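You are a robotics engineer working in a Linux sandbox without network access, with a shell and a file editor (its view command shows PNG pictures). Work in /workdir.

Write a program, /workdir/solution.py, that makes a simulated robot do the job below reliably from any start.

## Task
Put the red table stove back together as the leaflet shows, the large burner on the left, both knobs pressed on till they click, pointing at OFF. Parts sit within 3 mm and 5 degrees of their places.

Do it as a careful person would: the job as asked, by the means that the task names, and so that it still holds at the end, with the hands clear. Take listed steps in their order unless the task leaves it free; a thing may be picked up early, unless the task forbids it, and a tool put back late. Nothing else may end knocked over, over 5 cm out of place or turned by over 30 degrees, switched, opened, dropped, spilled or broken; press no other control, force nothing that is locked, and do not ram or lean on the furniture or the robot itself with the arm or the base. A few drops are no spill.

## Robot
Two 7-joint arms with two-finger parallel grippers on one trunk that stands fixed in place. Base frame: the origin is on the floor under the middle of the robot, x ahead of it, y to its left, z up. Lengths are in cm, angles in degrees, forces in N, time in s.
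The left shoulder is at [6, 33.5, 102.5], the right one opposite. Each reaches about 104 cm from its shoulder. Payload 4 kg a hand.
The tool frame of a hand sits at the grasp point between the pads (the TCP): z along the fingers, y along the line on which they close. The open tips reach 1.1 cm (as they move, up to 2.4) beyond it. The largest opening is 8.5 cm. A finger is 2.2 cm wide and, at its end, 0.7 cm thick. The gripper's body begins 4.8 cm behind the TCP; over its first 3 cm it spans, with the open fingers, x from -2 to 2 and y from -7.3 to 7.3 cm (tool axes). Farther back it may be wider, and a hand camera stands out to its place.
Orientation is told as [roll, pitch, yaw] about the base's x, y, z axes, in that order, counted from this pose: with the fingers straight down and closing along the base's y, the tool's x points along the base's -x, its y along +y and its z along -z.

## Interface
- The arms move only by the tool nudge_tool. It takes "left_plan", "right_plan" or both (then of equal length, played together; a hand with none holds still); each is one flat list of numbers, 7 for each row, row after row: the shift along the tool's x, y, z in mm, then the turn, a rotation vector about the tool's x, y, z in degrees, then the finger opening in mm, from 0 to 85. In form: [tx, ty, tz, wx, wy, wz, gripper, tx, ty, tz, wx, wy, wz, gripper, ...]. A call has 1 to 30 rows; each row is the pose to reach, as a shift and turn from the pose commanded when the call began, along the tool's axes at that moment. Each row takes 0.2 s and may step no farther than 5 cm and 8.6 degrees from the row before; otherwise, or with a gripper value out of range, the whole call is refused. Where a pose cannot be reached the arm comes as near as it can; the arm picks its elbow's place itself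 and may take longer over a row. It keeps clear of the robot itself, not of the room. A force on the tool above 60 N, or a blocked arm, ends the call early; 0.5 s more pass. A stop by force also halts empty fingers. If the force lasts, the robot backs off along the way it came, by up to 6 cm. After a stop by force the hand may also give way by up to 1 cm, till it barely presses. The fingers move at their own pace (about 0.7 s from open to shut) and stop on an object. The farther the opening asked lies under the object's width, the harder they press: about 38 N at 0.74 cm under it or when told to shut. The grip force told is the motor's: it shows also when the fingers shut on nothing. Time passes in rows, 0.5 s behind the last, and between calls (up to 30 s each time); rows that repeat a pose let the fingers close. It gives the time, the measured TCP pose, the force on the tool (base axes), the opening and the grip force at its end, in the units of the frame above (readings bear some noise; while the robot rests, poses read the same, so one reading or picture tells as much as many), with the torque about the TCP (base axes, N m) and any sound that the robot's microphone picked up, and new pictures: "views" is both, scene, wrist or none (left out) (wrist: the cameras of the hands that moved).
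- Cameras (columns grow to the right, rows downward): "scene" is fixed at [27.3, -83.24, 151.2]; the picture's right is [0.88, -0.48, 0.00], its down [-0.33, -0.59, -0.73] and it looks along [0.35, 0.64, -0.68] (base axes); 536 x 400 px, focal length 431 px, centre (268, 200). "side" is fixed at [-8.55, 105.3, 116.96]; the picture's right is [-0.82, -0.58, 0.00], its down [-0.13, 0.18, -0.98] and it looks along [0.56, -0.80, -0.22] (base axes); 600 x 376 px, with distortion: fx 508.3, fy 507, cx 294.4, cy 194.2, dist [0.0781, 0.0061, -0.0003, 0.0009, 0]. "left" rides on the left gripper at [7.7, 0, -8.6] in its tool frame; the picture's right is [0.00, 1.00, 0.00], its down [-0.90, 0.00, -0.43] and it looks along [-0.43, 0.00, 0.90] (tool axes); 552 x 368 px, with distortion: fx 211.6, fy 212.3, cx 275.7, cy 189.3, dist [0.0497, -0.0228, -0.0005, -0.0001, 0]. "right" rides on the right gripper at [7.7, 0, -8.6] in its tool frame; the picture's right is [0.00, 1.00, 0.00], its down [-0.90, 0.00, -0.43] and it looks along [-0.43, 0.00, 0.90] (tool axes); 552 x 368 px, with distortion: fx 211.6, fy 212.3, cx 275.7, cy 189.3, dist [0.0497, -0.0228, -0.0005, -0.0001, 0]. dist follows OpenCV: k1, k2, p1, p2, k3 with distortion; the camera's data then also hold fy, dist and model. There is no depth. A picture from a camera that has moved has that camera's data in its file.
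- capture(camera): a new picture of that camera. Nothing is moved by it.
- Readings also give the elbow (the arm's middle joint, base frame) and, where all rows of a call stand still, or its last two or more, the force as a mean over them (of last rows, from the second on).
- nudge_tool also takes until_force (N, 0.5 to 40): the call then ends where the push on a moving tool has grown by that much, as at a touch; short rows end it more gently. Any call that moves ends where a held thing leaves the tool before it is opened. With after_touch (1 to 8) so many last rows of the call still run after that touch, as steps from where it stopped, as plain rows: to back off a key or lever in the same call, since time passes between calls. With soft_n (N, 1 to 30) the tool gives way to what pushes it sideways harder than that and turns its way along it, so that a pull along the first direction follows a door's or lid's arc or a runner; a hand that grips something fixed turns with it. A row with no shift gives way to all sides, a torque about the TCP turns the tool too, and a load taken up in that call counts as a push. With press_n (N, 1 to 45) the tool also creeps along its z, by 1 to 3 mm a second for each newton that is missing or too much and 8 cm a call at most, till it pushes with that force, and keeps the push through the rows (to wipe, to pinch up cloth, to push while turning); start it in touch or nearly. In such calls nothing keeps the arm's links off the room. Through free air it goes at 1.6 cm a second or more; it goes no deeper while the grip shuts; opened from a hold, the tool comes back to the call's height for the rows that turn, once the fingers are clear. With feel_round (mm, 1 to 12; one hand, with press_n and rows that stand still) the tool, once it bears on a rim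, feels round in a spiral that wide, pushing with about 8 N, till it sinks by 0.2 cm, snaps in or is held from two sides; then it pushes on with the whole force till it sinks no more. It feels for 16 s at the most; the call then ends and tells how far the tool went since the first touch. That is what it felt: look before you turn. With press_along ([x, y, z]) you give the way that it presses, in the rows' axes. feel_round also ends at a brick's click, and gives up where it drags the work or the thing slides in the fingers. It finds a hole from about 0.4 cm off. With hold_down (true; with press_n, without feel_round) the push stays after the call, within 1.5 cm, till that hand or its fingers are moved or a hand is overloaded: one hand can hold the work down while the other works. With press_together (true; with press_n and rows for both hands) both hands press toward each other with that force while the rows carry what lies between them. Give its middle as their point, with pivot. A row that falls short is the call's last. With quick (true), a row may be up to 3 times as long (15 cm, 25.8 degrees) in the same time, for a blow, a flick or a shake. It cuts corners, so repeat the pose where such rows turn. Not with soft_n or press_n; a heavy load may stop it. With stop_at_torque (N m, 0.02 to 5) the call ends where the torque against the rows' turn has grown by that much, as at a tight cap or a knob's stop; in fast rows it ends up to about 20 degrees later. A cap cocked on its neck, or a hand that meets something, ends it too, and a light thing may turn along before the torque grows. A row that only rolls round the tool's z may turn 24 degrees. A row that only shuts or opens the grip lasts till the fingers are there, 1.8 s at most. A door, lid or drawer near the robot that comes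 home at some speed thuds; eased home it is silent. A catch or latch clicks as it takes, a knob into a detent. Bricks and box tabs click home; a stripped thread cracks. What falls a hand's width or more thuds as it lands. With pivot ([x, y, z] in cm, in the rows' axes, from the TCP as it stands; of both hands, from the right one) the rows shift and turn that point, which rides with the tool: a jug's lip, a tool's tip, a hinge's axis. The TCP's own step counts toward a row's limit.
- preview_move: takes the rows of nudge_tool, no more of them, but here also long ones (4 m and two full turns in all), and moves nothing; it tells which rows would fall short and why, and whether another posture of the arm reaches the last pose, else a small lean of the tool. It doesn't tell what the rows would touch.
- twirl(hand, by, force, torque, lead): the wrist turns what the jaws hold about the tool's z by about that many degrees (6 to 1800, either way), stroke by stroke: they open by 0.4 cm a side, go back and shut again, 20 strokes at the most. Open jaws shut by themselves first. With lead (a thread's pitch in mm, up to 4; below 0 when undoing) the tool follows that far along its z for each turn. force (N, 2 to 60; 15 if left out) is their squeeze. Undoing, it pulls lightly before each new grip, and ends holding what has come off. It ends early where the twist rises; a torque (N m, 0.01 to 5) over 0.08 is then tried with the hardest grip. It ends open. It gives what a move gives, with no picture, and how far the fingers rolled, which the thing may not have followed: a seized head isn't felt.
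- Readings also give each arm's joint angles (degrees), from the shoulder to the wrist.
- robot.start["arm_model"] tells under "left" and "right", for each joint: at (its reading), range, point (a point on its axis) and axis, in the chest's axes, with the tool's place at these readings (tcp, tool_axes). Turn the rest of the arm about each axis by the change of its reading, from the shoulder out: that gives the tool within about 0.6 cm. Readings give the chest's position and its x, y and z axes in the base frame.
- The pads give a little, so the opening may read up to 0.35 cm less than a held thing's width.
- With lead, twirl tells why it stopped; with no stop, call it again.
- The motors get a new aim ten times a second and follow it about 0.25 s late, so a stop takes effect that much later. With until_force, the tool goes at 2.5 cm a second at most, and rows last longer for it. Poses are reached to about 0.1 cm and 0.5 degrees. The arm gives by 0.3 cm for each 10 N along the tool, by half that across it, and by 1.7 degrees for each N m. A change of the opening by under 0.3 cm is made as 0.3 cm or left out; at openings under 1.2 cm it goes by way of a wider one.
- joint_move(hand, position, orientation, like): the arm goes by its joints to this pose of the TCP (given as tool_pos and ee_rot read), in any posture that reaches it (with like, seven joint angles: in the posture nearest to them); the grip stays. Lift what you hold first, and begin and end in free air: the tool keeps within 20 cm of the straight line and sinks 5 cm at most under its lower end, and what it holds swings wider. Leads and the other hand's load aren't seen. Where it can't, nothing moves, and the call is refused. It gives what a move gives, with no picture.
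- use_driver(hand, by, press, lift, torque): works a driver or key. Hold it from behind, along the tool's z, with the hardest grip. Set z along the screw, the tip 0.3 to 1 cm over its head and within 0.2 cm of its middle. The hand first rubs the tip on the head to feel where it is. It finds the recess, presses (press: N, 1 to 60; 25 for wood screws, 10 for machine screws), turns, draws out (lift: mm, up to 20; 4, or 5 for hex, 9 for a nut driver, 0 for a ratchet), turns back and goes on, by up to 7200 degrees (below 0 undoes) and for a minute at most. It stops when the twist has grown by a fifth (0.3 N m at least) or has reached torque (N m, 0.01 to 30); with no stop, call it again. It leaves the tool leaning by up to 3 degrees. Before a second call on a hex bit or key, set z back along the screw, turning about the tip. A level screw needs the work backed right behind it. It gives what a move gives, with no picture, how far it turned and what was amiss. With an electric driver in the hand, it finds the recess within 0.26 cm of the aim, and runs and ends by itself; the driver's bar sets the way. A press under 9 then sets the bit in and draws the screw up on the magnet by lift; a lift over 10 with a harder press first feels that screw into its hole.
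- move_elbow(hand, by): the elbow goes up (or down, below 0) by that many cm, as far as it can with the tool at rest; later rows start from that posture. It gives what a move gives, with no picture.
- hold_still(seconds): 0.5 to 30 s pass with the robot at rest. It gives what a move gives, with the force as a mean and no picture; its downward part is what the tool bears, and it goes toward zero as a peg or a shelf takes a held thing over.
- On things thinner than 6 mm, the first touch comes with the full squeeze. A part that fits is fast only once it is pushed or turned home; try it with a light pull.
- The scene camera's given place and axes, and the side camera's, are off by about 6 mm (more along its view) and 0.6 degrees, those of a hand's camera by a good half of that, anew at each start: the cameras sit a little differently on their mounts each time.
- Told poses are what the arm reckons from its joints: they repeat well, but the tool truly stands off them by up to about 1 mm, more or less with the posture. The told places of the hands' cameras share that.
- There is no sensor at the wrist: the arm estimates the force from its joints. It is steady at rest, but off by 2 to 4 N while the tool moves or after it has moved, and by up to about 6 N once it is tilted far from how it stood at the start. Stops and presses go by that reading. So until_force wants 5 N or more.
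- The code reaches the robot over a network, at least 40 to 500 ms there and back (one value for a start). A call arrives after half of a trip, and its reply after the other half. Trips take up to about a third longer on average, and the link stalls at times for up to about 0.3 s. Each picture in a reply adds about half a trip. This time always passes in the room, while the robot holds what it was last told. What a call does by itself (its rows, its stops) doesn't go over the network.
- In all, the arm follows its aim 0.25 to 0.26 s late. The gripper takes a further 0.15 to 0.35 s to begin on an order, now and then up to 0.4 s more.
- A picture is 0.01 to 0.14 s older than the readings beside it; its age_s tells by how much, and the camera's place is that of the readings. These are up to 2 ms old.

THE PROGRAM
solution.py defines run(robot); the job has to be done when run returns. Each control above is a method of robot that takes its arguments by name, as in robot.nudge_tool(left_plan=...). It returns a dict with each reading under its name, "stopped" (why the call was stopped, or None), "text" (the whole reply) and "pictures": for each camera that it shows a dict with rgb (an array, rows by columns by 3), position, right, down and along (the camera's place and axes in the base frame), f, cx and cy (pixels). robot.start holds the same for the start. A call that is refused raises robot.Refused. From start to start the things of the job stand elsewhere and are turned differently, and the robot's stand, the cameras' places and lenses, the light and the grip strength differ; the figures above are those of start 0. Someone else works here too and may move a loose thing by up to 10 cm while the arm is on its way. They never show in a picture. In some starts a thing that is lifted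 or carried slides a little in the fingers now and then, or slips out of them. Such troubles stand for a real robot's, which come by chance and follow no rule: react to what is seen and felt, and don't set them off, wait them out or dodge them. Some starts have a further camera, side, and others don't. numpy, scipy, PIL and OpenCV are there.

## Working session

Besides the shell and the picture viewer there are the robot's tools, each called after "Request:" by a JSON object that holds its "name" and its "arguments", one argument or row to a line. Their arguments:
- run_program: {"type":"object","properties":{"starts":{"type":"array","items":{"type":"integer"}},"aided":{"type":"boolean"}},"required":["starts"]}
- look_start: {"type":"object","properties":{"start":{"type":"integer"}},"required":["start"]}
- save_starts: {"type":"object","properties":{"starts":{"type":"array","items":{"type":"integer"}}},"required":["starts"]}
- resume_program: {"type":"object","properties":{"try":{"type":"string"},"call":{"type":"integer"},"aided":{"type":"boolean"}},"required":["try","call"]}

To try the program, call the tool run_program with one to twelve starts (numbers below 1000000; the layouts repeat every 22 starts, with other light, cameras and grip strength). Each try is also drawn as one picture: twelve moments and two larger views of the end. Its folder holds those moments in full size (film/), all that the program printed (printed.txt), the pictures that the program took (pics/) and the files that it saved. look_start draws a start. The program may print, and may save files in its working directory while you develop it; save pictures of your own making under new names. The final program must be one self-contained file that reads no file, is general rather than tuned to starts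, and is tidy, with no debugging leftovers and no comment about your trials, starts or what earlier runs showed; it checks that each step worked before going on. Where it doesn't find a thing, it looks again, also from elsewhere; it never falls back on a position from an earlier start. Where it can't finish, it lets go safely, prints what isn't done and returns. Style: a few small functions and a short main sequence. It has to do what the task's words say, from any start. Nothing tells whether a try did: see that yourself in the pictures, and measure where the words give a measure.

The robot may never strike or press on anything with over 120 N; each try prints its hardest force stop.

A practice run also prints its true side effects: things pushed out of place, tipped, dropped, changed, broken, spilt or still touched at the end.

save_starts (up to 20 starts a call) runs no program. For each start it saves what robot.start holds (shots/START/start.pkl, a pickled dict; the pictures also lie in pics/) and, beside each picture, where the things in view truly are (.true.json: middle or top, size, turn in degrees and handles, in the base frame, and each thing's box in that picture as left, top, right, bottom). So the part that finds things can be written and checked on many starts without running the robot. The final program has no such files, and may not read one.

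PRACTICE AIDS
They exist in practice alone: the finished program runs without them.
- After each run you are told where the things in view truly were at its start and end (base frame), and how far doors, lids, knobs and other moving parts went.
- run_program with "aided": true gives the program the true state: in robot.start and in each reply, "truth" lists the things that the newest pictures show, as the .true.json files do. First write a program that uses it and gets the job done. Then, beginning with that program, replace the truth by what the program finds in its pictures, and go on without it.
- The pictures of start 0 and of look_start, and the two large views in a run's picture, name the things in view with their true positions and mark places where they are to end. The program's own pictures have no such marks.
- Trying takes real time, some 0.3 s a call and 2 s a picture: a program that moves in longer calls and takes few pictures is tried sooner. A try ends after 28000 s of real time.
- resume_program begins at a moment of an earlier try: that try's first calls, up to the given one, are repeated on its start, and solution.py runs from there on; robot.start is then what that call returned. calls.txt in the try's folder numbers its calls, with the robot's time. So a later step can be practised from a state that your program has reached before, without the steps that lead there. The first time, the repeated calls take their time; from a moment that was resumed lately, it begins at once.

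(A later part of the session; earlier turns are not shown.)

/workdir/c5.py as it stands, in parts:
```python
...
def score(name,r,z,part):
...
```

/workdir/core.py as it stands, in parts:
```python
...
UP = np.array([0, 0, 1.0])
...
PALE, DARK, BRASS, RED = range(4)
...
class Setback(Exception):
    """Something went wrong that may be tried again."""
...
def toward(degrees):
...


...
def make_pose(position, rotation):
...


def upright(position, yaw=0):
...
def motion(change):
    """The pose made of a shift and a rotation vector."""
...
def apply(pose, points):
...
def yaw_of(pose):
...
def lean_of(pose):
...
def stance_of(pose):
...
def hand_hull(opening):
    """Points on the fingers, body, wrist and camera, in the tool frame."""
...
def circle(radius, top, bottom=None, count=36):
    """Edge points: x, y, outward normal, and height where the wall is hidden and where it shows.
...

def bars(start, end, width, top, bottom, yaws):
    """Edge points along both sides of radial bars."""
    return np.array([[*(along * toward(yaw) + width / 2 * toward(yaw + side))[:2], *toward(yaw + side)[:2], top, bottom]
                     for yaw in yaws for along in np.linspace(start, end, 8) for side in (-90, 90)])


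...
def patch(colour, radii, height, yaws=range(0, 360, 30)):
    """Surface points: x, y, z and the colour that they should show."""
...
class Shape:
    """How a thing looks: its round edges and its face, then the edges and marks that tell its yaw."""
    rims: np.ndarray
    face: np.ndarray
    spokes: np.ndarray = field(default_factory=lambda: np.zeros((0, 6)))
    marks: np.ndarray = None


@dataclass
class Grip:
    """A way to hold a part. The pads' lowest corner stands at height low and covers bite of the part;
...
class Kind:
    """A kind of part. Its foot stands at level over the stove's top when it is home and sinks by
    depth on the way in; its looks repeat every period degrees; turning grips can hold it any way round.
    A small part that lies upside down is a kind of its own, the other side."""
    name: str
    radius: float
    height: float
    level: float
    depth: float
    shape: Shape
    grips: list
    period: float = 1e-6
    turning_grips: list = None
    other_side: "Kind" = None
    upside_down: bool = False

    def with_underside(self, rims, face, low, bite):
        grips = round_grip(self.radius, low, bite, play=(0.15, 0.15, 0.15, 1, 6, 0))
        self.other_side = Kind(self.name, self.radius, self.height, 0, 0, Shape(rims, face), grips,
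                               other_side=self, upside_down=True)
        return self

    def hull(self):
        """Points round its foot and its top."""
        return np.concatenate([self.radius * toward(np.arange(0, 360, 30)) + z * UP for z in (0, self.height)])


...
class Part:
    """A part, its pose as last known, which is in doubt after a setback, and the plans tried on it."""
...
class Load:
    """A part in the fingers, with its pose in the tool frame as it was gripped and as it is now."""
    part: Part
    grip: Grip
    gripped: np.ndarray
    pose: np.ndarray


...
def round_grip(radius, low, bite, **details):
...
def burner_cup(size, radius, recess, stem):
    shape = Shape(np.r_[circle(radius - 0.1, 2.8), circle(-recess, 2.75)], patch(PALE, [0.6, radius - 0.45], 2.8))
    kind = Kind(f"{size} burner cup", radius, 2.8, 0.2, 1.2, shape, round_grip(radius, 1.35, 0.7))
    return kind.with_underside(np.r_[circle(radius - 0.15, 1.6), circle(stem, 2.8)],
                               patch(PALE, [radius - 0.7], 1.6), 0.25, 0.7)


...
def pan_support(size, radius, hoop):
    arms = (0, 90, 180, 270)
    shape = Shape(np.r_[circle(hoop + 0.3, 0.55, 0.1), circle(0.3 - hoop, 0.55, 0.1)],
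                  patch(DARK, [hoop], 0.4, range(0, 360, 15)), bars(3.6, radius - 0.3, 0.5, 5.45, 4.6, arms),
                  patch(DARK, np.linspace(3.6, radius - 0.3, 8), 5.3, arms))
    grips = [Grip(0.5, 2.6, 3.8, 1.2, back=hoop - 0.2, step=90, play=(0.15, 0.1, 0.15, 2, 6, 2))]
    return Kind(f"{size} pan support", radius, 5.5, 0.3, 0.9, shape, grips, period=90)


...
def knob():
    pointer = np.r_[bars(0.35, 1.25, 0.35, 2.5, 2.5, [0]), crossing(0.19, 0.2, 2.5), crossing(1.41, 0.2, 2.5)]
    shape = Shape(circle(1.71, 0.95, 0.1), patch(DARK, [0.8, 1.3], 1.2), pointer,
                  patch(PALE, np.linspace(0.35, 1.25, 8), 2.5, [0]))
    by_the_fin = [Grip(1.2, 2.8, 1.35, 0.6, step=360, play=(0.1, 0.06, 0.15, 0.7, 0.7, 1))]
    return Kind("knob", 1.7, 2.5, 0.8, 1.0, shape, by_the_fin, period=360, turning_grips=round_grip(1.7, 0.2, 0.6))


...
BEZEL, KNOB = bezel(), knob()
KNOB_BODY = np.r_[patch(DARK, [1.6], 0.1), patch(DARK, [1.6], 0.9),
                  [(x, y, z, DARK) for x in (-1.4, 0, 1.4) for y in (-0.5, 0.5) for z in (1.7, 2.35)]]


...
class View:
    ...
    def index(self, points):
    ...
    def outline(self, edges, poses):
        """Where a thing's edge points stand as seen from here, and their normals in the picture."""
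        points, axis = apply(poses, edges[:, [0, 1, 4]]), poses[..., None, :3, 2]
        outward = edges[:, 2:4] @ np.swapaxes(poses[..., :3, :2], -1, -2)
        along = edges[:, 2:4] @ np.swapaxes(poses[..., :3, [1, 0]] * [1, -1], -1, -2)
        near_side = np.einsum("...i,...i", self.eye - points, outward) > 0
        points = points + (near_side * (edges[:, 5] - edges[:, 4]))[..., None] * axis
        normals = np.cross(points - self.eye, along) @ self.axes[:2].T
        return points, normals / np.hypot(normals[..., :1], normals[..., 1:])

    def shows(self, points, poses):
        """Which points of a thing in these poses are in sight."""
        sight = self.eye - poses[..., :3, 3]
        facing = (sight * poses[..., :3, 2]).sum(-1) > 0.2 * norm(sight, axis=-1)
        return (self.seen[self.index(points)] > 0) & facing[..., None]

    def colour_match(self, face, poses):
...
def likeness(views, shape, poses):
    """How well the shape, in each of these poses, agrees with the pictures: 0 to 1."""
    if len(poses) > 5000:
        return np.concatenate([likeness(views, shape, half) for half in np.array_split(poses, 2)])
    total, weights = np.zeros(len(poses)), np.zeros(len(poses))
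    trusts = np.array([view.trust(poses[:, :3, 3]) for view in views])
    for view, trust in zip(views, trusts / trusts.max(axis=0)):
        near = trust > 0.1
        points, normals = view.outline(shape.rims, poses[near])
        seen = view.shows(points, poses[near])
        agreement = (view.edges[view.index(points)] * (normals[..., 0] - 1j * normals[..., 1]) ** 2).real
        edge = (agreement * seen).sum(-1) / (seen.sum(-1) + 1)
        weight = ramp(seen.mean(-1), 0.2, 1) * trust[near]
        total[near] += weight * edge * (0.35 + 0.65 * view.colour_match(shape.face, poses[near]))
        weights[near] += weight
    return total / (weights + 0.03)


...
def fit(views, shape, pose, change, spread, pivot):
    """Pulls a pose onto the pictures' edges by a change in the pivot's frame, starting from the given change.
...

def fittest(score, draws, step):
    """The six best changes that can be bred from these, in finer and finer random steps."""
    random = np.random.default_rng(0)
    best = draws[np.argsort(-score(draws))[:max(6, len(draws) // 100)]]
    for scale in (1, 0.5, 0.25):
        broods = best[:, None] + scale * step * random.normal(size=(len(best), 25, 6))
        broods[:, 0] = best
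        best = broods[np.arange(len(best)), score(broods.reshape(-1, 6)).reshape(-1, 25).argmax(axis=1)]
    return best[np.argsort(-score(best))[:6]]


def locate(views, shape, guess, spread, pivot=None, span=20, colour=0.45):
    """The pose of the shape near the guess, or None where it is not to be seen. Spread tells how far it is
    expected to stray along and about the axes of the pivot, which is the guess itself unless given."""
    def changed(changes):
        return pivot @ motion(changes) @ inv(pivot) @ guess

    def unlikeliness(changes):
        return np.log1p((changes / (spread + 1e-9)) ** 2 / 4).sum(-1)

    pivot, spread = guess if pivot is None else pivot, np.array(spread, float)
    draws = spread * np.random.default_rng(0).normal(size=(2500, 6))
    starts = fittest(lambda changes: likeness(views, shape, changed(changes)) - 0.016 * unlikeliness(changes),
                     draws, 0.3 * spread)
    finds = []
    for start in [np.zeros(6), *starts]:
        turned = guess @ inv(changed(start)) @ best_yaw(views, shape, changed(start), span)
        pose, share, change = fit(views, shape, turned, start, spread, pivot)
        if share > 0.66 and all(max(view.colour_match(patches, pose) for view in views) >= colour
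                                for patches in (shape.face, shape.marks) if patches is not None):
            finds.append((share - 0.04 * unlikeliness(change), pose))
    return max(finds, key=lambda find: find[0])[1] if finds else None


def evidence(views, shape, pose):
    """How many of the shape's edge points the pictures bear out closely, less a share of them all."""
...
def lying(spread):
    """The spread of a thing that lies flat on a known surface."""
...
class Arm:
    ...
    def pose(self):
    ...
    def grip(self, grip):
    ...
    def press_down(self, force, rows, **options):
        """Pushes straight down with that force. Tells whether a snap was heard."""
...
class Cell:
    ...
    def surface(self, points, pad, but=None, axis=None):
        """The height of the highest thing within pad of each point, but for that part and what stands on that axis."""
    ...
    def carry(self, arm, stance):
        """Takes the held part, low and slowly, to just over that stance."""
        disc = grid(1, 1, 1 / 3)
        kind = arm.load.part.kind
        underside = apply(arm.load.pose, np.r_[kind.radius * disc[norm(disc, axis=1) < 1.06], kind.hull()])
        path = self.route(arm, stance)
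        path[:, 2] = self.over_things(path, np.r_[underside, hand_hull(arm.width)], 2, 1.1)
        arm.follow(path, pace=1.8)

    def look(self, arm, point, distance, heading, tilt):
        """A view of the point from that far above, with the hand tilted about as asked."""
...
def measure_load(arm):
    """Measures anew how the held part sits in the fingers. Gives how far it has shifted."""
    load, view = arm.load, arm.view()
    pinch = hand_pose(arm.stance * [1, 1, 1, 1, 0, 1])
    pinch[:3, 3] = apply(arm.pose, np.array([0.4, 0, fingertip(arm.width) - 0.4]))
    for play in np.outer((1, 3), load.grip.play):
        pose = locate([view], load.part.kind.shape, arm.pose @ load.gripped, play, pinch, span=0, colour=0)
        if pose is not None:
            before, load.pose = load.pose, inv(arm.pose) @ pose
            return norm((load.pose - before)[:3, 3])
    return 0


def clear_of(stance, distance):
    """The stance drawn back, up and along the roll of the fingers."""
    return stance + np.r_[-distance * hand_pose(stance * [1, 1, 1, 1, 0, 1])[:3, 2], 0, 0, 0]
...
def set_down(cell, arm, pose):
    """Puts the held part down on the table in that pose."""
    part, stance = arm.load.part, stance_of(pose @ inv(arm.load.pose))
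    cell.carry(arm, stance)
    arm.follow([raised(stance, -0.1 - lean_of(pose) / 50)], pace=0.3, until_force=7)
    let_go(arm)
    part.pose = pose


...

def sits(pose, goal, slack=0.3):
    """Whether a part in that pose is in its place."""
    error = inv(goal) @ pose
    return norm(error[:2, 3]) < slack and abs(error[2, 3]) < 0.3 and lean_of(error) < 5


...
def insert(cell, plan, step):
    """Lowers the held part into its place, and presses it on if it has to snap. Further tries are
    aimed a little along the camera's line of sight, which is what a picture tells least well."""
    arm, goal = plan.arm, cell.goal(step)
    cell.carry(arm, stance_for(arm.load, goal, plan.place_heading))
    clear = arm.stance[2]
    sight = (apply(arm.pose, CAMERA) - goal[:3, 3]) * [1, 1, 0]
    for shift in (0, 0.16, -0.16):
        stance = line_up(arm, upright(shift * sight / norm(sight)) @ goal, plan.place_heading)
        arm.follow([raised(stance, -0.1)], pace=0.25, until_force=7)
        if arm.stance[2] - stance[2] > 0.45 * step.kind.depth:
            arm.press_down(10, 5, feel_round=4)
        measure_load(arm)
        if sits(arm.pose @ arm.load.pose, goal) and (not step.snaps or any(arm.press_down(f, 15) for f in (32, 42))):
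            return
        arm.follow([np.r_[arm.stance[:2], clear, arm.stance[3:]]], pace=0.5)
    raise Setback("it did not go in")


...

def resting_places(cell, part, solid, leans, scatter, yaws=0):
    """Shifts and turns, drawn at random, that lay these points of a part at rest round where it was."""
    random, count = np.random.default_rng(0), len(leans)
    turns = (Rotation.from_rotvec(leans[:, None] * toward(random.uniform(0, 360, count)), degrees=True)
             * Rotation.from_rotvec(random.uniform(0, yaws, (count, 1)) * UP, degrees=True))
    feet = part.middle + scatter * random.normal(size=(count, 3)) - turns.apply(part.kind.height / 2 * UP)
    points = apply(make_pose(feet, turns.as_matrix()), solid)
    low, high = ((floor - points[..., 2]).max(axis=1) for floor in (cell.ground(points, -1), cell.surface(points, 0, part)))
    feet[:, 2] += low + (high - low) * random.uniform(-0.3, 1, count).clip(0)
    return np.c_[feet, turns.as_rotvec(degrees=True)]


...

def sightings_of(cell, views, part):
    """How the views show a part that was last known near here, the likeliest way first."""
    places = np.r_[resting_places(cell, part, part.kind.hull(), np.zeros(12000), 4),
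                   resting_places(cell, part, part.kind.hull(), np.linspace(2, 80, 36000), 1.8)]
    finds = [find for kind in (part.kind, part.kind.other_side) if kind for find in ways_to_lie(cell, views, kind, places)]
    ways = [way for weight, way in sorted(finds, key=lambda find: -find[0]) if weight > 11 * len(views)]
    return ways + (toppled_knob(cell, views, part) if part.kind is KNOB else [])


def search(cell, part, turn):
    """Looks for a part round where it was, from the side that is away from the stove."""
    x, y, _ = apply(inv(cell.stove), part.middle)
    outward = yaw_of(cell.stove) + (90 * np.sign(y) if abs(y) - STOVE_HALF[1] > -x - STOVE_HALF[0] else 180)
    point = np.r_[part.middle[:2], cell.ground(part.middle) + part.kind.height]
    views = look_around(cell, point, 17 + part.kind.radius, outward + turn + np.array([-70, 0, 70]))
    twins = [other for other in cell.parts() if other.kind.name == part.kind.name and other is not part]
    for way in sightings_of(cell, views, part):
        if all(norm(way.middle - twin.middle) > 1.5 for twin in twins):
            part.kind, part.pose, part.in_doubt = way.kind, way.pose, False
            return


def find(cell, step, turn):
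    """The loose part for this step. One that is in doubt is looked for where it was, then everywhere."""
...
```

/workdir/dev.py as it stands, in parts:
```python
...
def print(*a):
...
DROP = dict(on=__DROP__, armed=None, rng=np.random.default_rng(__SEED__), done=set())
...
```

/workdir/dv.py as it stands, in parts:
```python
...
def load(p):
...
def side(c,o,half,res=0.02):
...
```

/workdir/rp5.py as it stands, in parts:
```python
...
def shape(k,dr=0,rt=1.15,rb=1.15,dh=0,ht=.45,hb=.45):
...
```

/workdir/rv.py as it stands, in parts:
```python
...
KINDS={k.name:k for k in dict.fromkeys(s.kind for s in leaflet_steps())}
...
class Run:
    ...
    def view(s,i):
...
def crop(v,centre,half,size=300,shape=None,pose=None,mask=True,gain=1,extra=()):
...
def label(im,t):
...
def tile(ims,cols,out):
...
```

View /workdir/tmp/a.png

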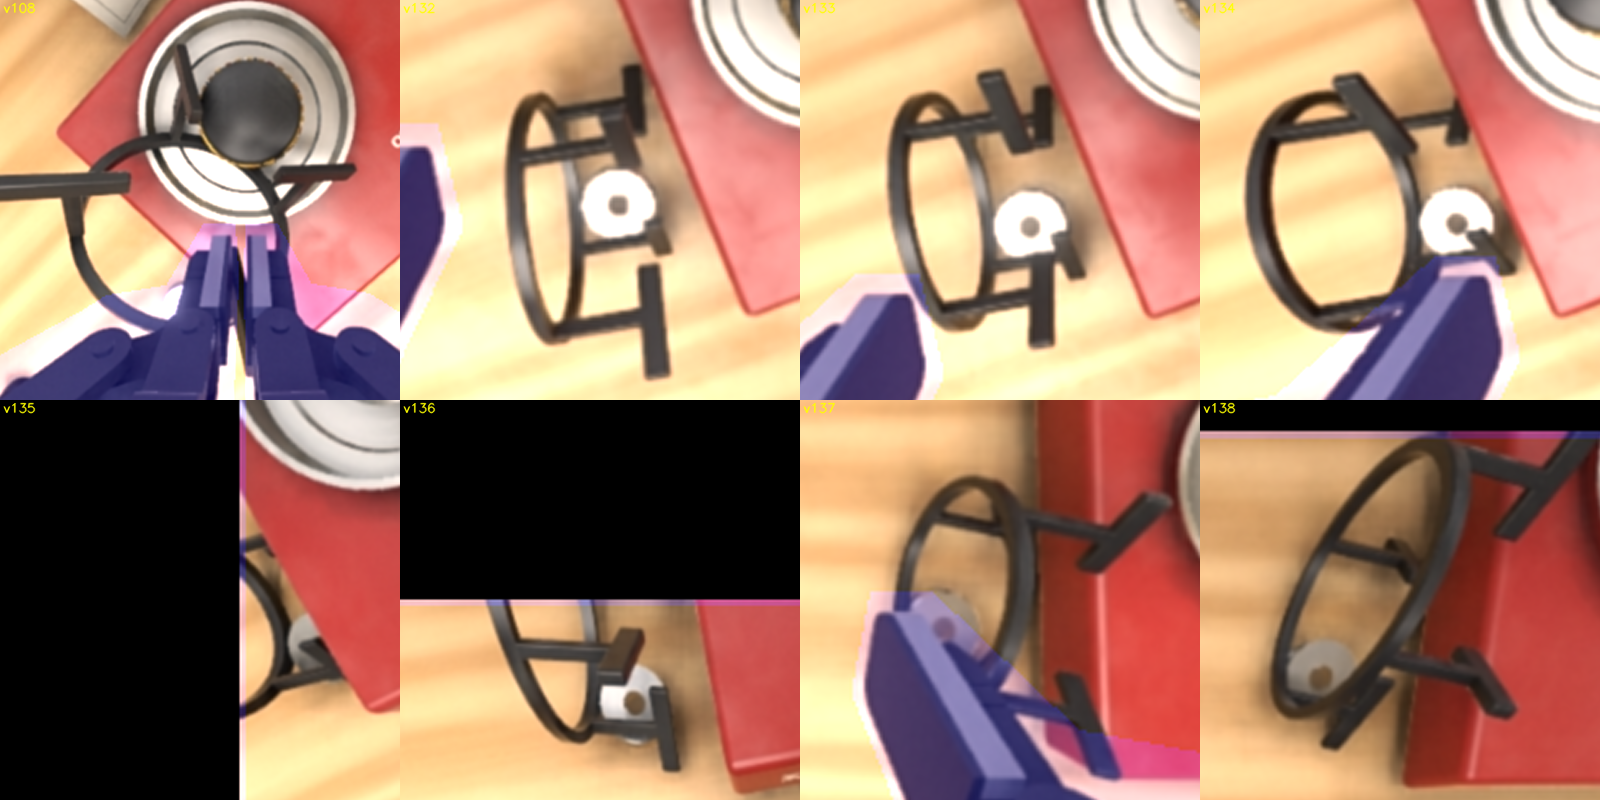

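```bash
cd /workdir
cat s1.py; for r in 022_start303 022_start305 022_start306 022_start307 021_start303 021_start305 021_start306 021_start307 020_start303 020_start304; do grep -H 'search' runs/$r/log.txt 2>/dev/null | awk '{print}' | grep -E 'lean [0-9.]+/([5-9][0-9]|1[0-4][0-9]) ' | sed 's/runs.//; s/log.txt://; s/burner //; s/  */ /g' | cut -c1-150; done | awk 'NR%2==1' | head -50
```

```text
"""offline test of search on logged fallen parts. s1.py runs [filter]"""
from rv import *
import time
class FakeCell(Cell):
    def __init__(s,stove,loose): s.arms=[]; s.stove=stove; s.loose=loose; s.placed={}; s.leaflet=None
ims=[]
for rn in sys.argv[1].split(','):
    R=Run(rn)
    for e in R.L['truth']:
        t=e['true']
        if t['centre'][2]<70 or (len(sys.argv)>2 and not any(w in e['name'] for w in sys.argv[2].split(','))): continue
        vs=[R.view(i) for i in e['views']]; part=Part(KINDS[e['name']],e['pose'],True); cell=FakeCell(e['stove'],[part])
        core.look_around=lambda *a: vs; out=[]; w=core.ways_to_lie
        def ww(*a): r=list(w(*a)); out.extend(r); return r
        core.ways_to_lie=ww; t0=time.time(); core.search(cell,part,0); core.ways_to_lie=w
        mid=apply(part.pose,UP*part.kind.height/2); L=lean_of(part.pose); L=180-L if part.kind.upside_down else L
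        print(rn[-7:],e['name'].replace('burner ',''),'true',t['tilt'],'moved %.1f'%norm((e['pose'][:2,3]-t['centre'][:2])),'NONE' if part.in_doubt else '-> %.0f err %s'%(L,mid-t['centre']),[('%.0f'%a+'UD'[p.kind.upside_down]+'%.0f'%lean_of(p.pose)) for a,p in sorted(out,key=lambda o:-o[0])[:3]],'%.0fs'%(time.time()-t0),flush=True)
        if 'knob' in e['name'] and not part.in_doubt:
            for v in vs:
                im=crop(v,mid,3.5,210,mask=False); c=v.pixel(mid); k=210/2/(3.5*v.picture['f']/((mid-v.eye)@v.axes[2]))
                for q in (v.pixel(apply(part.pose,KNOB_BODY[:,:3]))-c)*k+105: cv2.circle(im,(int(q[0]),int(q[1])),1,(0,255,0),-1)
                ims.append(label(im,'%s %.0f %.2f'%(t['tilt'],L,v.colour_match(KNOB_BODY,part.pose))))
if ims: tile(ims,6,'tmp/a.png')
022_start303/[65 135s] search 25s large cup DOUBT err [ 0.3 -1.51 5.79] yaw -0.0 lean 0.0/87 [78.9 15.89 82.49]
022_start303/[414 1030s] search 11s knob D err [ 1.81 -16.69 5.8 ] yaw -150.4 lean 101.0/90 [76.91 3.21 81.5 ]
022_start303/[437 1091s] search 9s knob D err [ 1.58 -14.93 5.96] yaw -53.6 lean 101.3/90 [76.68 4.97 81.66]
022_start303/[465 1158s] search 10s knob D err [ 1.58 -14.43 7.24] yaw -104.4 lean 104.1/90 [76.68 5.47 82.94]
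022_start303/[490 1219s] search 12s knob D err [ 2.34 -14.53 8.73] yaw -1.5 lean 134.7/90 [77.44 5.37 84.43]
022_start303/[513 1280s] search 14s knob D err [ 1.77 -14.56 9.09] yaw -24.2 lean 110.1/90 [76.87 5.34 84.79]
022_start303/[534 1338s] search 11s knob D err [ 2. -15.1 7.55] yaw 114.2 lean 107.2/90 [77.1 4.8 83.25]
022_start303/[558 1407s] search 10s knob D err [ 1.72 -14.07 9.41] yaw -103.7 lean 98.0/90 [76.82 5.83 85.11]
022_start303/[584 1483s] search 12s knob D err [ 1.93 -14.7 8.03] yaw -67.6 lean 108.9/90 [77.03 5.2 83.73]
022_start305/[91 234s] search 25s large cup DOUBT err [-0.27 -0.74 5.97] yaw -0.0 lean 0.4/68 [70.93 11.46 82.47]
022_start305/[121 338s] search 24s large cup DOUBT err [-0.27 -0.74 5.97] yaw -0.0 lean 0.4/68 [70.93 11.46 82.47]
022_start305/[151 444s] search 26s large cup DOUBT err [-0.27 -0.74 5.97] yaw -0.0 lean 0.4/68 [70.93 11.46 82.47]
022_start305/[181 557s] search 31s large cup DOUBT err [-0.27 -0.74 5.97] yaw -0.0 lean 0.4/68 [70.93 11.46 82.47]
022_start305/[211 674s] search 13s large cup DOUBT err [-0.27 -0.74 5.97] yaw -0.0 lean 0.4/68 [70.93 11.46 82.47]
022_start305/[241 760s] search 20s large cup DOUBT err [-0.27 -0.74 5.97] yaw -0.0 lean 0.4/68 [70.93 11.46 82.47]
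022_start305/[271 853s] search 22s large cup D err [ 0.03 0.04 -0.21] yaw -0.0 lean 68.1/68 [71.23 12.24 76.29]
022_start305/[926 2574s] search 12s knob DOUBT err [ 6.45 20.9 7.08] yaw -41.3 lean 0.4/128 [ 64.95 -31.5 82.28]
022_start305/[956 2656s] search 17s knob DOUBT err [-0.27 0.12 0.07] yaw 54.0 lean 0.0/128 [ 58.23 -52.28 75.27]
022_start305/[986 2750s] search 16s knob DOUBT err [-0.27 0.12 0.07] yaw 54.0 lean 0.0/128 [ 58.23 -52.28 75.27]
022_start305/[1021 2842s] search 9s knob DOUBT err [-0.52 0. 0.24] yaw 106.7 lean 98.9/128 [ 57.98 -52.4 75.44]
022_start305/[1052 2921s] search 8s knob DOUBT err [-0.52 0. 0.24] yaw 106.7 lean 98.9/128 [ 57.98 -52.4 75.44]
022_start305/[1082 2992s] search 11s knob D err [-0.55 0.06 0.29] yaw 111.7 lean 97.6/128 [ 57.95 -52.34 75.49]
022_start305/[1121 3097s] search 6s knob DOUBT err [-0.07 -0.67 0.07] yaw -175.0 lean 0.0/128 [ 53.33 -47.87 75.27]
022_start306/[88 241s] search 28s large cup DOUBT err [ 0.3 -0.88 5.77] yaw 0.0 lean 0.2/75 [72.8 16.22 82.37]
022_start306/[118 359s] search 21s large cup D err [ 0. 0. -0.06] yaw -0.0 lean 75.1/75 [72.5 17.1 76.54]
022_start306/[497 1498s] search 12s knob D err [ 2.07 -14.68 8.28] yaw 60.7 lean 102.6/128 [77.57 5.12 83.48]
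022_start306/[524 1583s] search 11s knob D err [ 1.69 -15.33 6.94] yaw 114.3 lean 102.7/128 [77.19 4.47 82.14]
022_start306/[551 1666s] search 11s knob D err [ 1.14 -15.75 7.55] yaw -92.3 lean 95.3/128 [76.64 4.05 82.75]
022_start306/[580 1752s] search 11s knob D err [ 1.21 -15.68 7.75] yaw 95.7 lean 109.1/128 [76.71 4.12 82.95]
022_start306/[608 1837s] search 13s knob D err [ 2.1 -15.03 8.26] yaw -177.4 lean 129.4/128 [77.6 4.77 83.46]
022_start306/[635 1921s] search 10s knob D err [ 2.06 -14.89 8.57] yaw 83.1 lean 89.6/128 [77.56 4.91 83.77]
022_start306/[656 1984s] search 16s knob D err [ 1.7 -14.97 7.75] yaw 95.7 lean 109.1/128 [77.2 4.83 82.95]
022_start307/[64 145s] search 27s large cup U err [ 0.13 0.26 -0.48] yaw -0.0 lean 81.2/87 [60.73 13.36 76.22]
```

```bash
cd /workdir && cp core.py core_v023.py && python3 - <<'E'
s=open('core.py').read()
def rep(a,b,n=1):
    global s
    assert s.count(a)==n,(a,s.count(a)); s=s.replace(a,b)
# deeper support grip
rep("Grip(0.5, 2.6, 3.8, 1.2, back=hoop - 0.2","Grip(0.5, 2.6, 2.5, 2, back=hoop - 0.2")
# margins
rep("""hand_hull(arm.width)], 2, 1.1)""","""hand_hull(arm.width)], 2,
                                      0.8 + 0.3 * kind.radius + arm.load.sag)""")
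rep('''    """A part in the fingers, with its pose in the tool frame as it was gripped and as it is now."""
    part: Part
    grip: Grip
    gripped: np.ndarray
    pose: np.ndarray
''','''    """A part in the fingers, with its pose in the tool frame as it was gripped and as last seen.
    One that has swung out of sight may hang lower by sag."""
    part: Part
    grip: Grip
    gripped: np.ndarray
    pose: np.ndarray
    sag: float = 0
''')
rep('''            return norm((load.pose - before)[:3, 3])
    return 0
''','''            return norm((load.pose - before)[:3, 3])
    if load.grip.back or load.grip.side:
        load.sag = 1.2 * load.part.kind.radius
        raise Setback("it has swung round in the fingers")
    return 0
''')
rep('''    """Puts the held part down on the table in that pose."""
    part, stance = arm.load.part, stance_of(pose @ inv(arm.load.pose))
    cell.carry(arm, stance)
''','''    """Puts the held part down on the table in that pose. One that hangs is drawn backward till it lies flat."""
    part, stance = arm.load.part, stance_of(pose @ inv(arm.load.pose))
    outward = (pose[:3, 3] - stance[:3]) * [1, 1, 0] / part.kind.radius
    cell.carry(arm, stance + np.r_[arm.load.sag * outward, 0, 0, 0])
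''')
rep('''def sits(pose, goal, slack=0.3):
    """Whether a part in that pose is in its place."""
    error = inv(goal) @ pose
    return norm(error[:2, 3]) < slack and abs(error[2, 3]) < 0.3 and lean_of(error) < 5
''','''def sits(pose, goal, slack=0.3, rise=0.3):
    """Whether a part in that pose is in its place, or no more than rise over it."""
    error = inv(goal) @ pose
    return norm(error[:2, 3]) < slack and -0.3 < error[2, 3] < rise and lean_of(error) < 7
''')
rep('''        if sits(arm.pose @ arm.load.pose, goal) and (not step.snaps or any(arm.press_down(f, 15) for f in (32, 42))):
            return
''','''        entered = sits(arm.pose @ arm.load.pose, goal, rise=(0.75 if step.snaps else 0.5) * step.kind.depth)
        if entered and (not step.snaps or any(arm.press_down(force, 15) for force in (32, 42))):
            return
''')
open('core.py','w').write(s)
E
cat > ds.py <<'E'
"""builds tmp/ds.pkl: logged searches for fallen parts (views, last known place, truth)"""
from rv import *
import re
D=[]
for rn in ('018_start0','018_start12','018_start7'):
    R=Run(rn)
    for e in R.L['truth']:
        t=e['true']
        if t['centre'][2]>70: D.append(dict(run=rn,name=e['name'],views=e['views'],last=e['pose'],true=t,stove=e['stove'],others=[]))
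for d in sorted(glob.glob('runs/02[0-9]*')):
    rn=d[5:]
    try: R=Run(rn)
    except Exception: continue
    seen=[];last=None
    for l in open(d+'/log.txt'):
        m=re.match(r'\[(\d+) .*DROP (.*) \[(.*)\]',l)
        if m: last=np.array(m[3].split(),float)
        m=re.match(r'\[(\d+) .* search \d+s (.*?) (DOUBT|U|D) err .*/(\d+) \[(.*)\]',l)
        if not m: continue
        c,name,tilt=int(m[1]),m[2],int(m[4]); ids=[i for i,v in enumerate(R.L['views']) if v['call']<=c][-3:]
        tr=R.L['views'][ids[-1]]['truth']; look=np.mean([R.L['views'][i]['position'] for i in ids],0)
        ts=[t for t in tr if name in t['name'] and not (name=='knob' and 'bezel' in t['name']) and t['tilt']==tilt]
        if not ts: continue
        t=min(ts,key=lambda t:norm(t['centre']-look)); key=(name,tuple(t['centre']))
        if seen.count(key)>=2 or norm((t['centre']-look)[:2])>19: continue
        seen.append(key); st=[t for v in R.L['views'][:12] for t in v['truth'] if t['name']=='red table stove'][0]['centre']
        pos=np.array(m[5].split(),float)-UP*KINDS[name].height/2 if m[3]=='DOUBT' else last if last is not None and norm((last-look)[:2])<10 else np.r_[look[:2],76]
        others=[(k,np.array(u['centre'])) for u in tr for k in KINDS if u is not t and k in u['name'] and not (k=='knob' and 'bezel' in u['name'])]
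        D.append(dict(run=rn,name=name,views=ids,last=upright(pos),true=t,stove=upright(np.r_[st[:2],80]),others=others))
pickle.dump(D,open('tmp/ds.pkl','wb'))
import collections
print(len(D))
for k in ('ring','cup','crown','cap','support','bezel','knob'): print(k,sorted(e['true']['tilt'] for e in D if k in e['name']))
E
python3 ds.py
```

```text
103
ring [0, 0, 0, 0, 0, 4, 14, 34]
cup [0, 0, 0, 0, 0, 42, 68, 68, 69, 75, 75, 87, 87, 87, 90, 180, 180, 180, 180, 180]
crown [0, 0, 0, 0, 0, 0, 0, 0, 0, 180, 180, 180, 180, 180, 180, 180]
cap [0, 0, 0, 0, 0, 90, 156, 180, 180, 180, 180, 180, 180, 180, 180]
support [4, 4, 7, 9, 37, 41, 43, 91, 91]
bezel [0, 0, 0, 0, 0, 0, 0, 0, 65, 180, 180, 180, 180, 180, 180, 180, 180, 180, 180]
knob [0, 0, 0, 90, 90, 90, 90, 106, 128, 128, 128, 128, 128, 128, 128, 128]
```

```bash
cd /workdir && python3 - <<'E'
from rv import *
D=pickle.load(open('tmp/ds.pkl','rb')); ims=[];seen=set();Rs={}
for e in D:
    t=e['true']; key=tuple(t['centre'])
    if not (('knob' in e['name'] and t['tilt']>50) or ('cup' in e['name'] and 50<t['tilt']<170)) or key in seen: continue
    seen.add(key); R=Rs.setdefault(e['run'],None) or Run(e['run']); Rs[e['run']]=R
    for i in e['views']:
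        v=R.view(i); ims.append(label(crop(v,np.array(t['centre']),4,160),f"{t['tilt']} z{t['centre'][2]}"))
tile(ims,9,'tmp/a.png')
E
```

```text
(no output)
```

View /workdir/tmp/a.png

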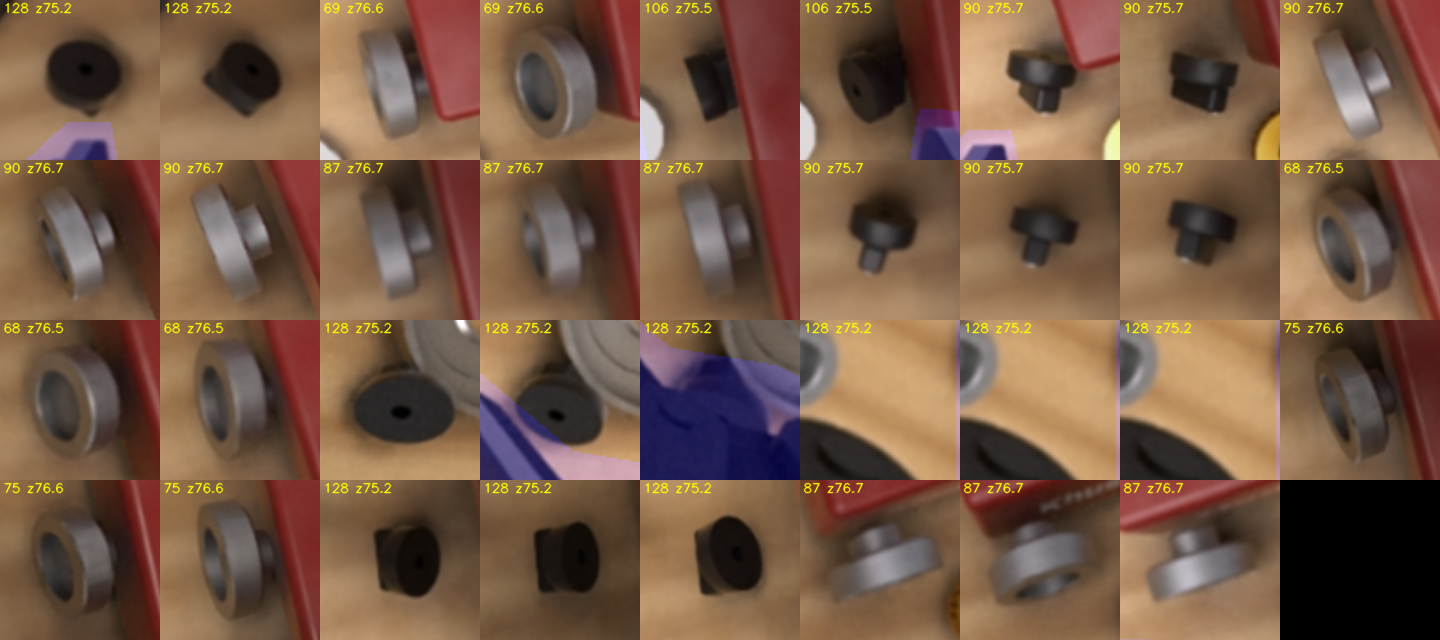

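```bash
cd /workdir && python3 - <<'E'
s=open('core.py').read()
def rep(a,b,n=1):
    global s
    assert s.count(a)==n,(a,s.count(a)); s=s.replace(a,b)
rep('''def bars(start''','''def drum(radius, top, bottom, count=24):
    """Edge points round a cylinder seen from any side. Those on its straight flanks have no normal."""
    flanks = [[side * radius, 0, 0, 0, z, z] for side in (-1, 1) for z in np.linspace(bottom, top, 5)[1:-1]]
    return np.r_[circle(radius, top, bottom, count), flanks]


def bars(start''')
rep('''    """How a thing looks: its round edges and its face, then the edges and marks that tell its yaw."""
    rims: np.ndarray
    face: np.ndarray
    spokes: np.ndarray = field(default_factory=lambda: np.zeros((0, 6)))
    marks: np.ndarray = None
''','''    """How a thing looks: its round edges and its face, then the edges and marks that tell its yaw.
    That holds from above only, unless it is all round."""
    rims: np.ndarray
    face: np.ndarray
    spokes: np.ndarray = field(default_factory=lambda: np.zeros((0, 6)))
    marks: np.ndarray = None
    all_round: bool = False
''')
rep('''    A small part that lies upside down is a kind of its own, the other side."""''','''    One that can rest on its side has a side view. A small part that lies upside down is a kind of
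    its own, the other side."""''')
rep('''    turning_grips: list = None
''','''    turning_grips: list = None
    side_view: Shape = None
''')
rep('''    kind = Kind(f"{size} burner cup", radius, 2.8, 0.2, 1.2, shape, round_grip(radius, 1.35, 0.7))
''','''    body = np.r_[patch(PALE, [radius - 0.4], 2), patch(PALE, [0.5], 0.4, (0, 120, 240))]
    side_view = Shape(np.r_[drum(radius, 2.75, 1.25), drum(stem, 0, 0, count=8)], body, all_round=True)
    kind = Kind(f"{size} burner cup", radius, 2.8, 0.2, 1.2, shape, round_grip(radius, 1.35, 0.7), side_view=side_view)
''')
rep('''                  patch(DARK, np.linspace(3.6, radius - 0.3, 8), 5.3, arms))
''','''                  patch(DARK, np.linspace(3.6, radius - 0.3, 8), 5.1, arms), all_round=True)
''')
rep('''shape, grips, period=90)''','''shape, grips, period=90, side_view=shape)''')
rep('''    return Kind("knob", 1.7, 2.5, 0.8, 1.0, shape, by_the_fin, period=360, turning_grips=round_grip(1.7, 0.2, 0.6))
''','''    fin = np.r_[patch(DARK, [0.4, 1.3], 1.7, (0, 180)), patch(DARK, [0.4, 1.3], 2.2, (0, 180))]
    side_view = Shape(drum(1.7, 1.15, 0.05), np.r_[patch(DARK, [1.4], 0.6, range(0, 360, 60)), fin],
                      bars(-1.4, 1.4, 1.2, 2.45, 2.45, [0]), fin, all_round=True)
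    return Kind("knob", 1.7, 2.5, 0.8, 1.0, shape, by_the_fin, period=360, turning_grips=round_grip(1.7, 0.2, 0.6),
                side_view=side_view)
''')
rep('''KNOB_BODY = np.r_[patch(DARK, [1.6], 0.1), patch(DARK, [1.6], 0.9),
                  [(x, y, z, DARK) for x in (-1.4, 0, 1.4) for y in (-0.5, 0.5) for z in (1.7, 2.35)]]
''','')
rep('''        near_side = np.einsum("...i,...i", self.eye - points, outward) > 0
        points = points + (near_side * (edges[:, 5] - edges[:, 4]))[..., None] * axis
''','''        sight, flank = self.eye - poses[..., None, :3, 3], ~edges[:, 2:4].any(axis=1)
        lower = (np.einsum("...i,...i", self.eye - points, outward) > 0) == ((sight * axis).sum(-1) > 0)
        points = points + (lower * (edges[:, 5] - edges[:, 4]))[..., None] * axis
        if flank.any():
            across = np.cross(axis, sight) / norm(np.cross(axis, sight), axis=-1, keepdims=True)
            points[..., flank, :] += edges[flank, :1] * (across - poses[..., None, :3, 0])
            along[..., flank, :] = axis
''')
rep('''    def shows(self, points, poses):
        """Which points of a thing in these poses are in sight."""
''','''    def shows(self, shape, points, poses):
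        """Which points of a shape in these poses are in sight."""
''')
rep('''        return (self.seen[self.index(points)] > 0) & facing[..., None]''','''        return (self.seen[self.index(points)] > 0) & (facing | shape.all_round)[..., None]''')
rep("view.shows(points,","view.shows(shape, points,",3)
a=s.index('def resting_places'); b=s.index('def search(')
s=s[:a]+'''def resting_places(cell, part, leans, scatter):
    """Shifts and turns, drawn at random, that lay a part at rest with these leans round where it was."""
    random, count = np.random.default_rng(0), len(leans)
    turns = (Rotation.from_rotvec(leans[:, None] * toward(random.uniform(0, 360, count)), degrees=True)
             * Rotation.from_rotvec(random.uniform(0, part.kind.period, (count, 1)) * UP, degrees=True))
    feet = part.middle + scatter * random.normal(size=(count, 3)) - turns.apply(part.kind.height / 2 * UP)
    points = apply(make_pose(feet, turns.as_matrix()), part.kind.hull()[::2])
    low, high = ((floor - points[..., 2]).max(axis=1) for floor in (cell.ground(points, -1), cell.surface(points, 0, part)))
    feet[:, 2] += low + (high - low) * random.uniform(-0.3, 1, count).clip(0) - random.uniform(0, 0.8, count) * (leans > 90)
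    return np.c_[feet, turns.as_rotvec(degrees=True)]


def ways_to_lie(cell, views, kind, shape, places):
    """The poses in which the views may show that shape of a part, each with its evidence."""
    def promise(changes):
        poses = motion(changes)
        return likeness(views, shape, poses) + COLOUR * np.min([view.colour_match(shape.face, poses) for view in views], axis=0)

    starts = fittest(promise, places, np.r_[0.3, 0.3, 0.3, 5, 5, 5], apart=1)
    for start in starts:
        pose = locate(views, shape, motion(start), (0.3, 0.3, 0.3, 4, 4, 8), span=180)
        if pose is None:
            continue
        ground = cell.ground(pose[:3, 3])
        if abs(pose[2, 3] - ground) < 0.8 and lean_of(pose) < 15:
            flat = locate(views, shape, upright(np.r_[pose[:2, 3], ground], yaw_of(pose)), lying(0.2))
            if flat is not None:
                yield 1.25 * evidence(views, shape, flat), Part(kind, flat)
        if pose[2, 3] > ground + 0.1:
            yield evidence(views, shape, pose), Part(kind, upright(-0.08 * UP) @ pose)


def ways_seen(cell, views, part):
    """How the views show a part that was last known near here, the likeliest way first."""
    places = np.r_[resting_places(cell, part, np.zeros(12000), 4), resting_places(cell, part, np.linspace(2, 80, 30000), 2.5)]
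    kinds = [kind for kind in (part.kind, part.kind.other_side) if kind]
    finds = [find for kind in kinds for find in ways_to_lie(cell, views, kind, kind.shape, places)]
    for kind in kinds:
        if kind.side_view:
            places = resting_places(cell, part, np.linspace(60, 135, 40000), 5)
            finds += ways_to_lie(cell, views, kind, kind.side_view, places)
    return [way for weight, way in sorted(finds, key=lambda find: -find[0]) if weight > 11 * len(views)]


COLOUR = 0.3
'''+s[b:]
rep("sightings_of(cell","ways_seen(cell")
a=s.index('def fittest'); b=s.index('def locate(')
s=s[:a]+'''def leaders(changes, scores, count, apart):
    """The best of the changes; given apart, only the best one within each square of that size."""
    ranked = changes[np.argsort(-scores)]
    if apart:
        ranked = ranked[np.sort(np.unique(np.round(ranked[:, :2] / apart), axis=0, return_index=True)[1])]
    return ranked[:count]


def fittest(score, draws, step, apart=0):
    """The six best changes that can be bred from these, in finer and finer random steps."""
    random = np.random.default_rng(0)
    best = leaders(draws, score(draws), max(6, len(draws) // 100), apart / 3)
    for scale in (1, 0.5, 0.25):
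        broods = best[:, None] + scale * step * random.normal(size=(len(best), 25, 6))
        broods[:, 0] = best
        best = broods[np.arange(len(best)), score(broods.reshape(-1, 6)).reshape(-1, 25).argmax(axis=1)]
    return leaders(best, score(best), 6, apart)


'''+s[b:]
open('core.py','w').write(s)
E
cat > s2.py <<'E'
"""offline test of search on tmp/ds.pkl. s2.py words mintilt maxtilt [part k n]"""
from rv import *
import time,os
class FakeCell(Cell):
    def __init__(s,stove,loose): s.arms=[]; s.stove=stove; s.loose=loose; s.placed={}; s.leaflet=None
exec(os.environ.get('SET',''))
D=pickle.load(open('tmp/ds.pkl','rb')); Rs={}; ims=[]; good=n=0
sel=[(k,e) for k,e in enumerate(D) if any(w in e['name'] for w in sys.argv[1].split(',')) and int(sys.argv[2])<=e['true']['tilt']<=int(sys.argv[3])]
if len(sys.argv)>4: sel=sel[int(sys.argv[4])::2]
for k,e in sel:
    t=e['true']; R=Rs[e['run']]=Rs.get(e['run']) or Run(e['run'])
    vs=[R.view(i) for i in e['views']]; part=Part(KINDS[e['name']],e['last'],True)
    if sum(v.seen[v.index(np.array(t['centre']))] for v in vs)<2: continue
    cell=FakeCell(e['stove'],[part]+[Part(KINDS[n_],upright(c-UP*KINDS[n_].height/2)) for n_,c in e['others']])
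    core.look_around=lambda *a: vs; out=[]; w=core.ways_to_lie
    def ww(*a): r=list(w(*a)); out.extend((x,p,a[3]) for x,p in r); return r
    core.ways_to_lie=ww; t0=time.process_time(); core.search(cell,part,0); core.ways_to_lie=w
    mid=part.middle; L=lean_of(part.pose); L=180-L if part.kind.upside_down else L; err=mid-t['centre']
    ok=not part.in_doubt and norm(err)<.55 and abs(L-t['tilt'])<9; good+=ok; n+=1; out.sort(key=lambda o:-o[0])
    if not ok or os.environ.get('V'): print(k,e['name'].replace('burner ',''),'true',t['tilt'],'mv %.0f'%norm((e['last'][:2,3]-t['centre'][:2])),'ok ' if ok else 'BAD','NONE' if part.in_doubt else '%.0f %s'%(L,err),' '.join('%.0f'%(a/len(vs))+('S' if sh.all_round else 'UD'[p.kind.upside_down])+'%.0f'%lean_of(p.pose)+'*'*int(norm(p.middle-t['centre'])<1) for a,p,sh in out[:5]),'%.0fs'%(time.process_time()-t0),flush=True)
    if not ok or os.environ.get('V')=='2':
        for v in vs: ims.append(label(crop(v,np.array(t['centre']),part.kind.radius+2,170,*((out[0][2],out[0][1].pose) if out else ())),f"{k}: {t['tilt']}"))
print(good,'of',n)
if ims: tile(ims,9,'tmp/a%s.png'%(sys.argv[4] if len(sys.argv)>4 else ''))
E
export OMP_NUM_THREADS=1 OPENBLAS_NUM_THREADS=1; V=1 python3 s2.py knob,cup,support 50 170 0 > tmp/o0 2>&1 & V=1 python3 s2.py knob,cup,support 50 170 1 > tmp/o1 2>&1; wait; cat tmp/o0 tmp/o1
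```

```text
7 knob true 128 mv 5 BAD NONE 9S50* 7S112* 6S137* 6S137* 5S104* 8s
13 large cup true 69 mv 0 BAD NONE 9U76 8D81 7U78 7D70 7U75 25s
29 knob true 90 mv 3 ok  88 [-0.06  0.   -0.32] 11S88* 9S123* 7S129* 7S70* 6S116* 11s
34 large cup true 90 mv 2 ok  90 [ 0.01  0.16 -0.24] 15S90* 13S90* 12U68* 12U66* 10S89 47s
40 large cup true 87 mv 2 ok  88 [ 0.2   0.1  -0.22] 12S88* 11S88* 7D79* 7D79* 57s
50 knob true 90 mv 14 BAD NONE  24s
52 large cup true 68 mv 1 BAD NONE 4D78 3D90* 44s
73 knob true 128 mv 1 BAD 14 [-0.28  5.28  0.45] 15U14 26s
75 large cup true 75 mv 1 BAD NONE 6D79 3S109 53s
86 knob true 128 mv 4 BAD 56 [-0.08 -1.05  0.58] 11S56 11S55 10S132* 8S119* 7S105* 14s
97 large pan support true 91 mv 15 BAD NONE  27s
3 of 11
18 knob true 106 mv 4 BAD NONE 6U13 10s
39 large cup true 87 mv 2 ok  88 [ 0.11  0.07 -0.22] 13S88* 12S88* 5D83* 41s
49 knob true 90 mv 4 BAD 107 [ 0.35 -0.13 -0.35] 14S107* 14S105* 9U19* 8S125 7S72* 23s
51 large cup true 68 mv 1 ok  69 [0.13 0.15 0.06] 12S69* 9S71* 7D68* 6U87 4D80 42s
70 knob true 128 mv 22 BAD 0 [-2.5  23.1   0.05] 16U0 12U0 10U0 10U9 10U0 25s
72 knob true 128 mv 3 BAD 14 [-0.17  6.15  1.19] 16U14 16U12 22s
74 large cup true 75 mv 1 BAD NONE  50s
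85 knob true 128 mv 4 ok  131 [ 0.03 -0.05 -0.19] 15S131* 10S50 5S107* 4S135* 26s
87 large cup true 87 mv 1 ok  89 [ 0.03  0.01 -0.14] 12S89* 12S90* 11S90* 9U88 8D83* 55s
98 large pan support true 91 mv 15 ok  91 [-0.11  0.12 -0.07] 29S91* 8S65 23s
5 of 10
```

```bash
cd /workdir && cat > s3.py <<'E'
"""fits side views from the true centre and tilt; stores true poses in tmp/ds_true.pkl"""
from rv import *
D=pickle.load(open('tmp/ds.pkl','rb')); Rs={}; ims=[]; T={}; seen=set()
for k,e in enumerate(D):
    t=e['true']; kind=KINDS[e['name']]
    if not(kind.side_view and 50<t['tilt']<170) or not any(w in e['name'] for w in sys.argv[1].split(',')): continue
    R=Rs[e['run']]=Rs.get(e['run']) or Run(e['run']); vs=[R.view(i) for i in e['views']]; c=np.array(t['centre'])
    if sum(v.seen[v.index(c)] for v in vs)<2: continue
    sh=kind.side_view; rng=np.random.default_rng(0); N=8000
    turns=Rotation.from_rotvec(t['tilt']*toward(rng.uniform(0,360,N)),degrees=True)*Rotation.from_rotvec(rng.uniform(0,360,(N,1))*UP,degrees=True)
    P=make_pose(c+0.1*rng.normal(size=(N,3))-turns.apply(UP*kind.height/2),turns.as_matrix())
    sc=likeness(vs,sh,P)+0.3*np.mean([v.colour_match(sh.face,P) for v in vs],0); p0=P[sc.argmax()]
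    p,share,_=fit(vs,sh,p0,np.zeros(6),np.array([.2,.2,.2,3,3,8]),p0); T[k]=p
    print(k,e['name'],t['tilt'],'like %.2f share %.2f ev %.1f'%(likeness(vs,sh,p[None])[0],share,evidence(vs,sh,p)/len(vs)),'col',np.array([v.colour_match(sh.face,p) for v in vs]),'lean %.0f'%lean_of(p),apply(p,UP*kind.height/2)-c)
    if tuple(c) not in seen:
        for v in vs[-2:]: ims.append(label(crop(v,c,kind.radius+1.2,220,sh,p),f"{k}: {t['tilt']}"))
    seen.add(tuple(c))
tile(ims,6,'tmp/a.png')
E
python3 s3.py knob,cup,support
```

```text
7 knob 128 like 0.52 share 0.79 ev 11.3 col [0.82 0.92] lean 129 [-0.1   0.04 -0.2 ]
13 large burner cup 69 like 0.29 share 0.77 ev 13.2 col [0.72 0.55] lean 70 [ 0.01  0.09 -0.1 ]
18 knob 106 like 0.37 share 0.73 ev 10.2 col [0.72 0.93] lean 106 [-0.1   0.15 -0.18]
29 knob 90 like 0.37 share 0.77 ev 9.5 col [0.88 0.93] lean 88 [-0.05  0.   -0.06]
34 large burner cup 90 like 0.27 share 0.89 ev 13.0 col [0.86 0.69 0.89] lean 90 [ 0.01  0.16 -0.1 ]
39 large burner cup 87 like 0.22 share 0.82 ev 10.8 col [0.68 0.67 0.77] lean 88 [ 0.2   0.07 -0.17]
40 large burner cup 87 like 0.26 share 0.82 ev 11.7 col [0.69 0.82 0.81] lean 87 [ 0.21  0.11 -0.11]
49 knob 90 like 0.36 share 0.93 ev 14.8 col [0.93 0.93 0.93] lean 90 [ 0.18  0.01 -0.1 ]
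50 knob 90 like 0.32 share 0.78 ev 9.1 col [0.67 0.93 0.88] lean 90 [ 0.16  0.13 -0.24]
51 large burner cup 68 like 0.17 share 0.77 ev 11.9 col [0.48 0.44 0.43] lean 69 [ 0.09  0.09 -0.03]
52 large burner cup 68 like 0.19 share 0.82 ev 10.5 col [0.37 0.33 0.32] lean 70 [ 0.06  0.09 -0.  ]
70 knob 128 like 0.49 share 0.72 ev 7.1 col [0.91 0.93 0.  ] lean 123 [ 0.05 -0.07  0.18]
72 knob 128 like 0.02 share 0.54 ev -0.7 col [0. 0. 0.] lean 128 [-0.19  0.2  -0.24]
73 knob 128 like 0.02 share 0.54 ev -0.7 col [0. 0. 0.] lean 128 [-0.19  0.2  -0.24]
74 large burner cup 75 like 0.22 share 0.86 ev 14.2 col [0.22 0.34 0.38] lean 76 [ 0.04  0.08 -0.07]
75 large burner cup 75 like 0.18 share 0.88 ev 14.6 col [0.24 0.4  0.51] lean 76 [ 0.04  0.06 -0.05]
85 knob 128 like 0.50 share 0.82 ev 14.1 col [0.93 0.93 0.88] lean 130 [ 0.01 -0.05 -0.08]
86 knob 128 like 0.59 share 0.70 ev 9.1 col [0.9  0.93 0.82] lean 126 [ 0.02 -0.   -0.03]
87 large burner cup 87 like 0.24 share 0.76 ev 9.8 col [0.73 0.55 0.79] lean 89 [ 0.04  0.03 -0.12]
97 large pan support 91 like 0.40 share 0.84 ev 32.3 col [0.87 0.81 0.95] lean 91 [-0.13  0.19 -0.08]
98 large pan support 91 like 0.40 share 0.68 ev 14.5 col [0.8  0.94 0.93] lean 91 [-0.13  0.12 -0.05]
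```

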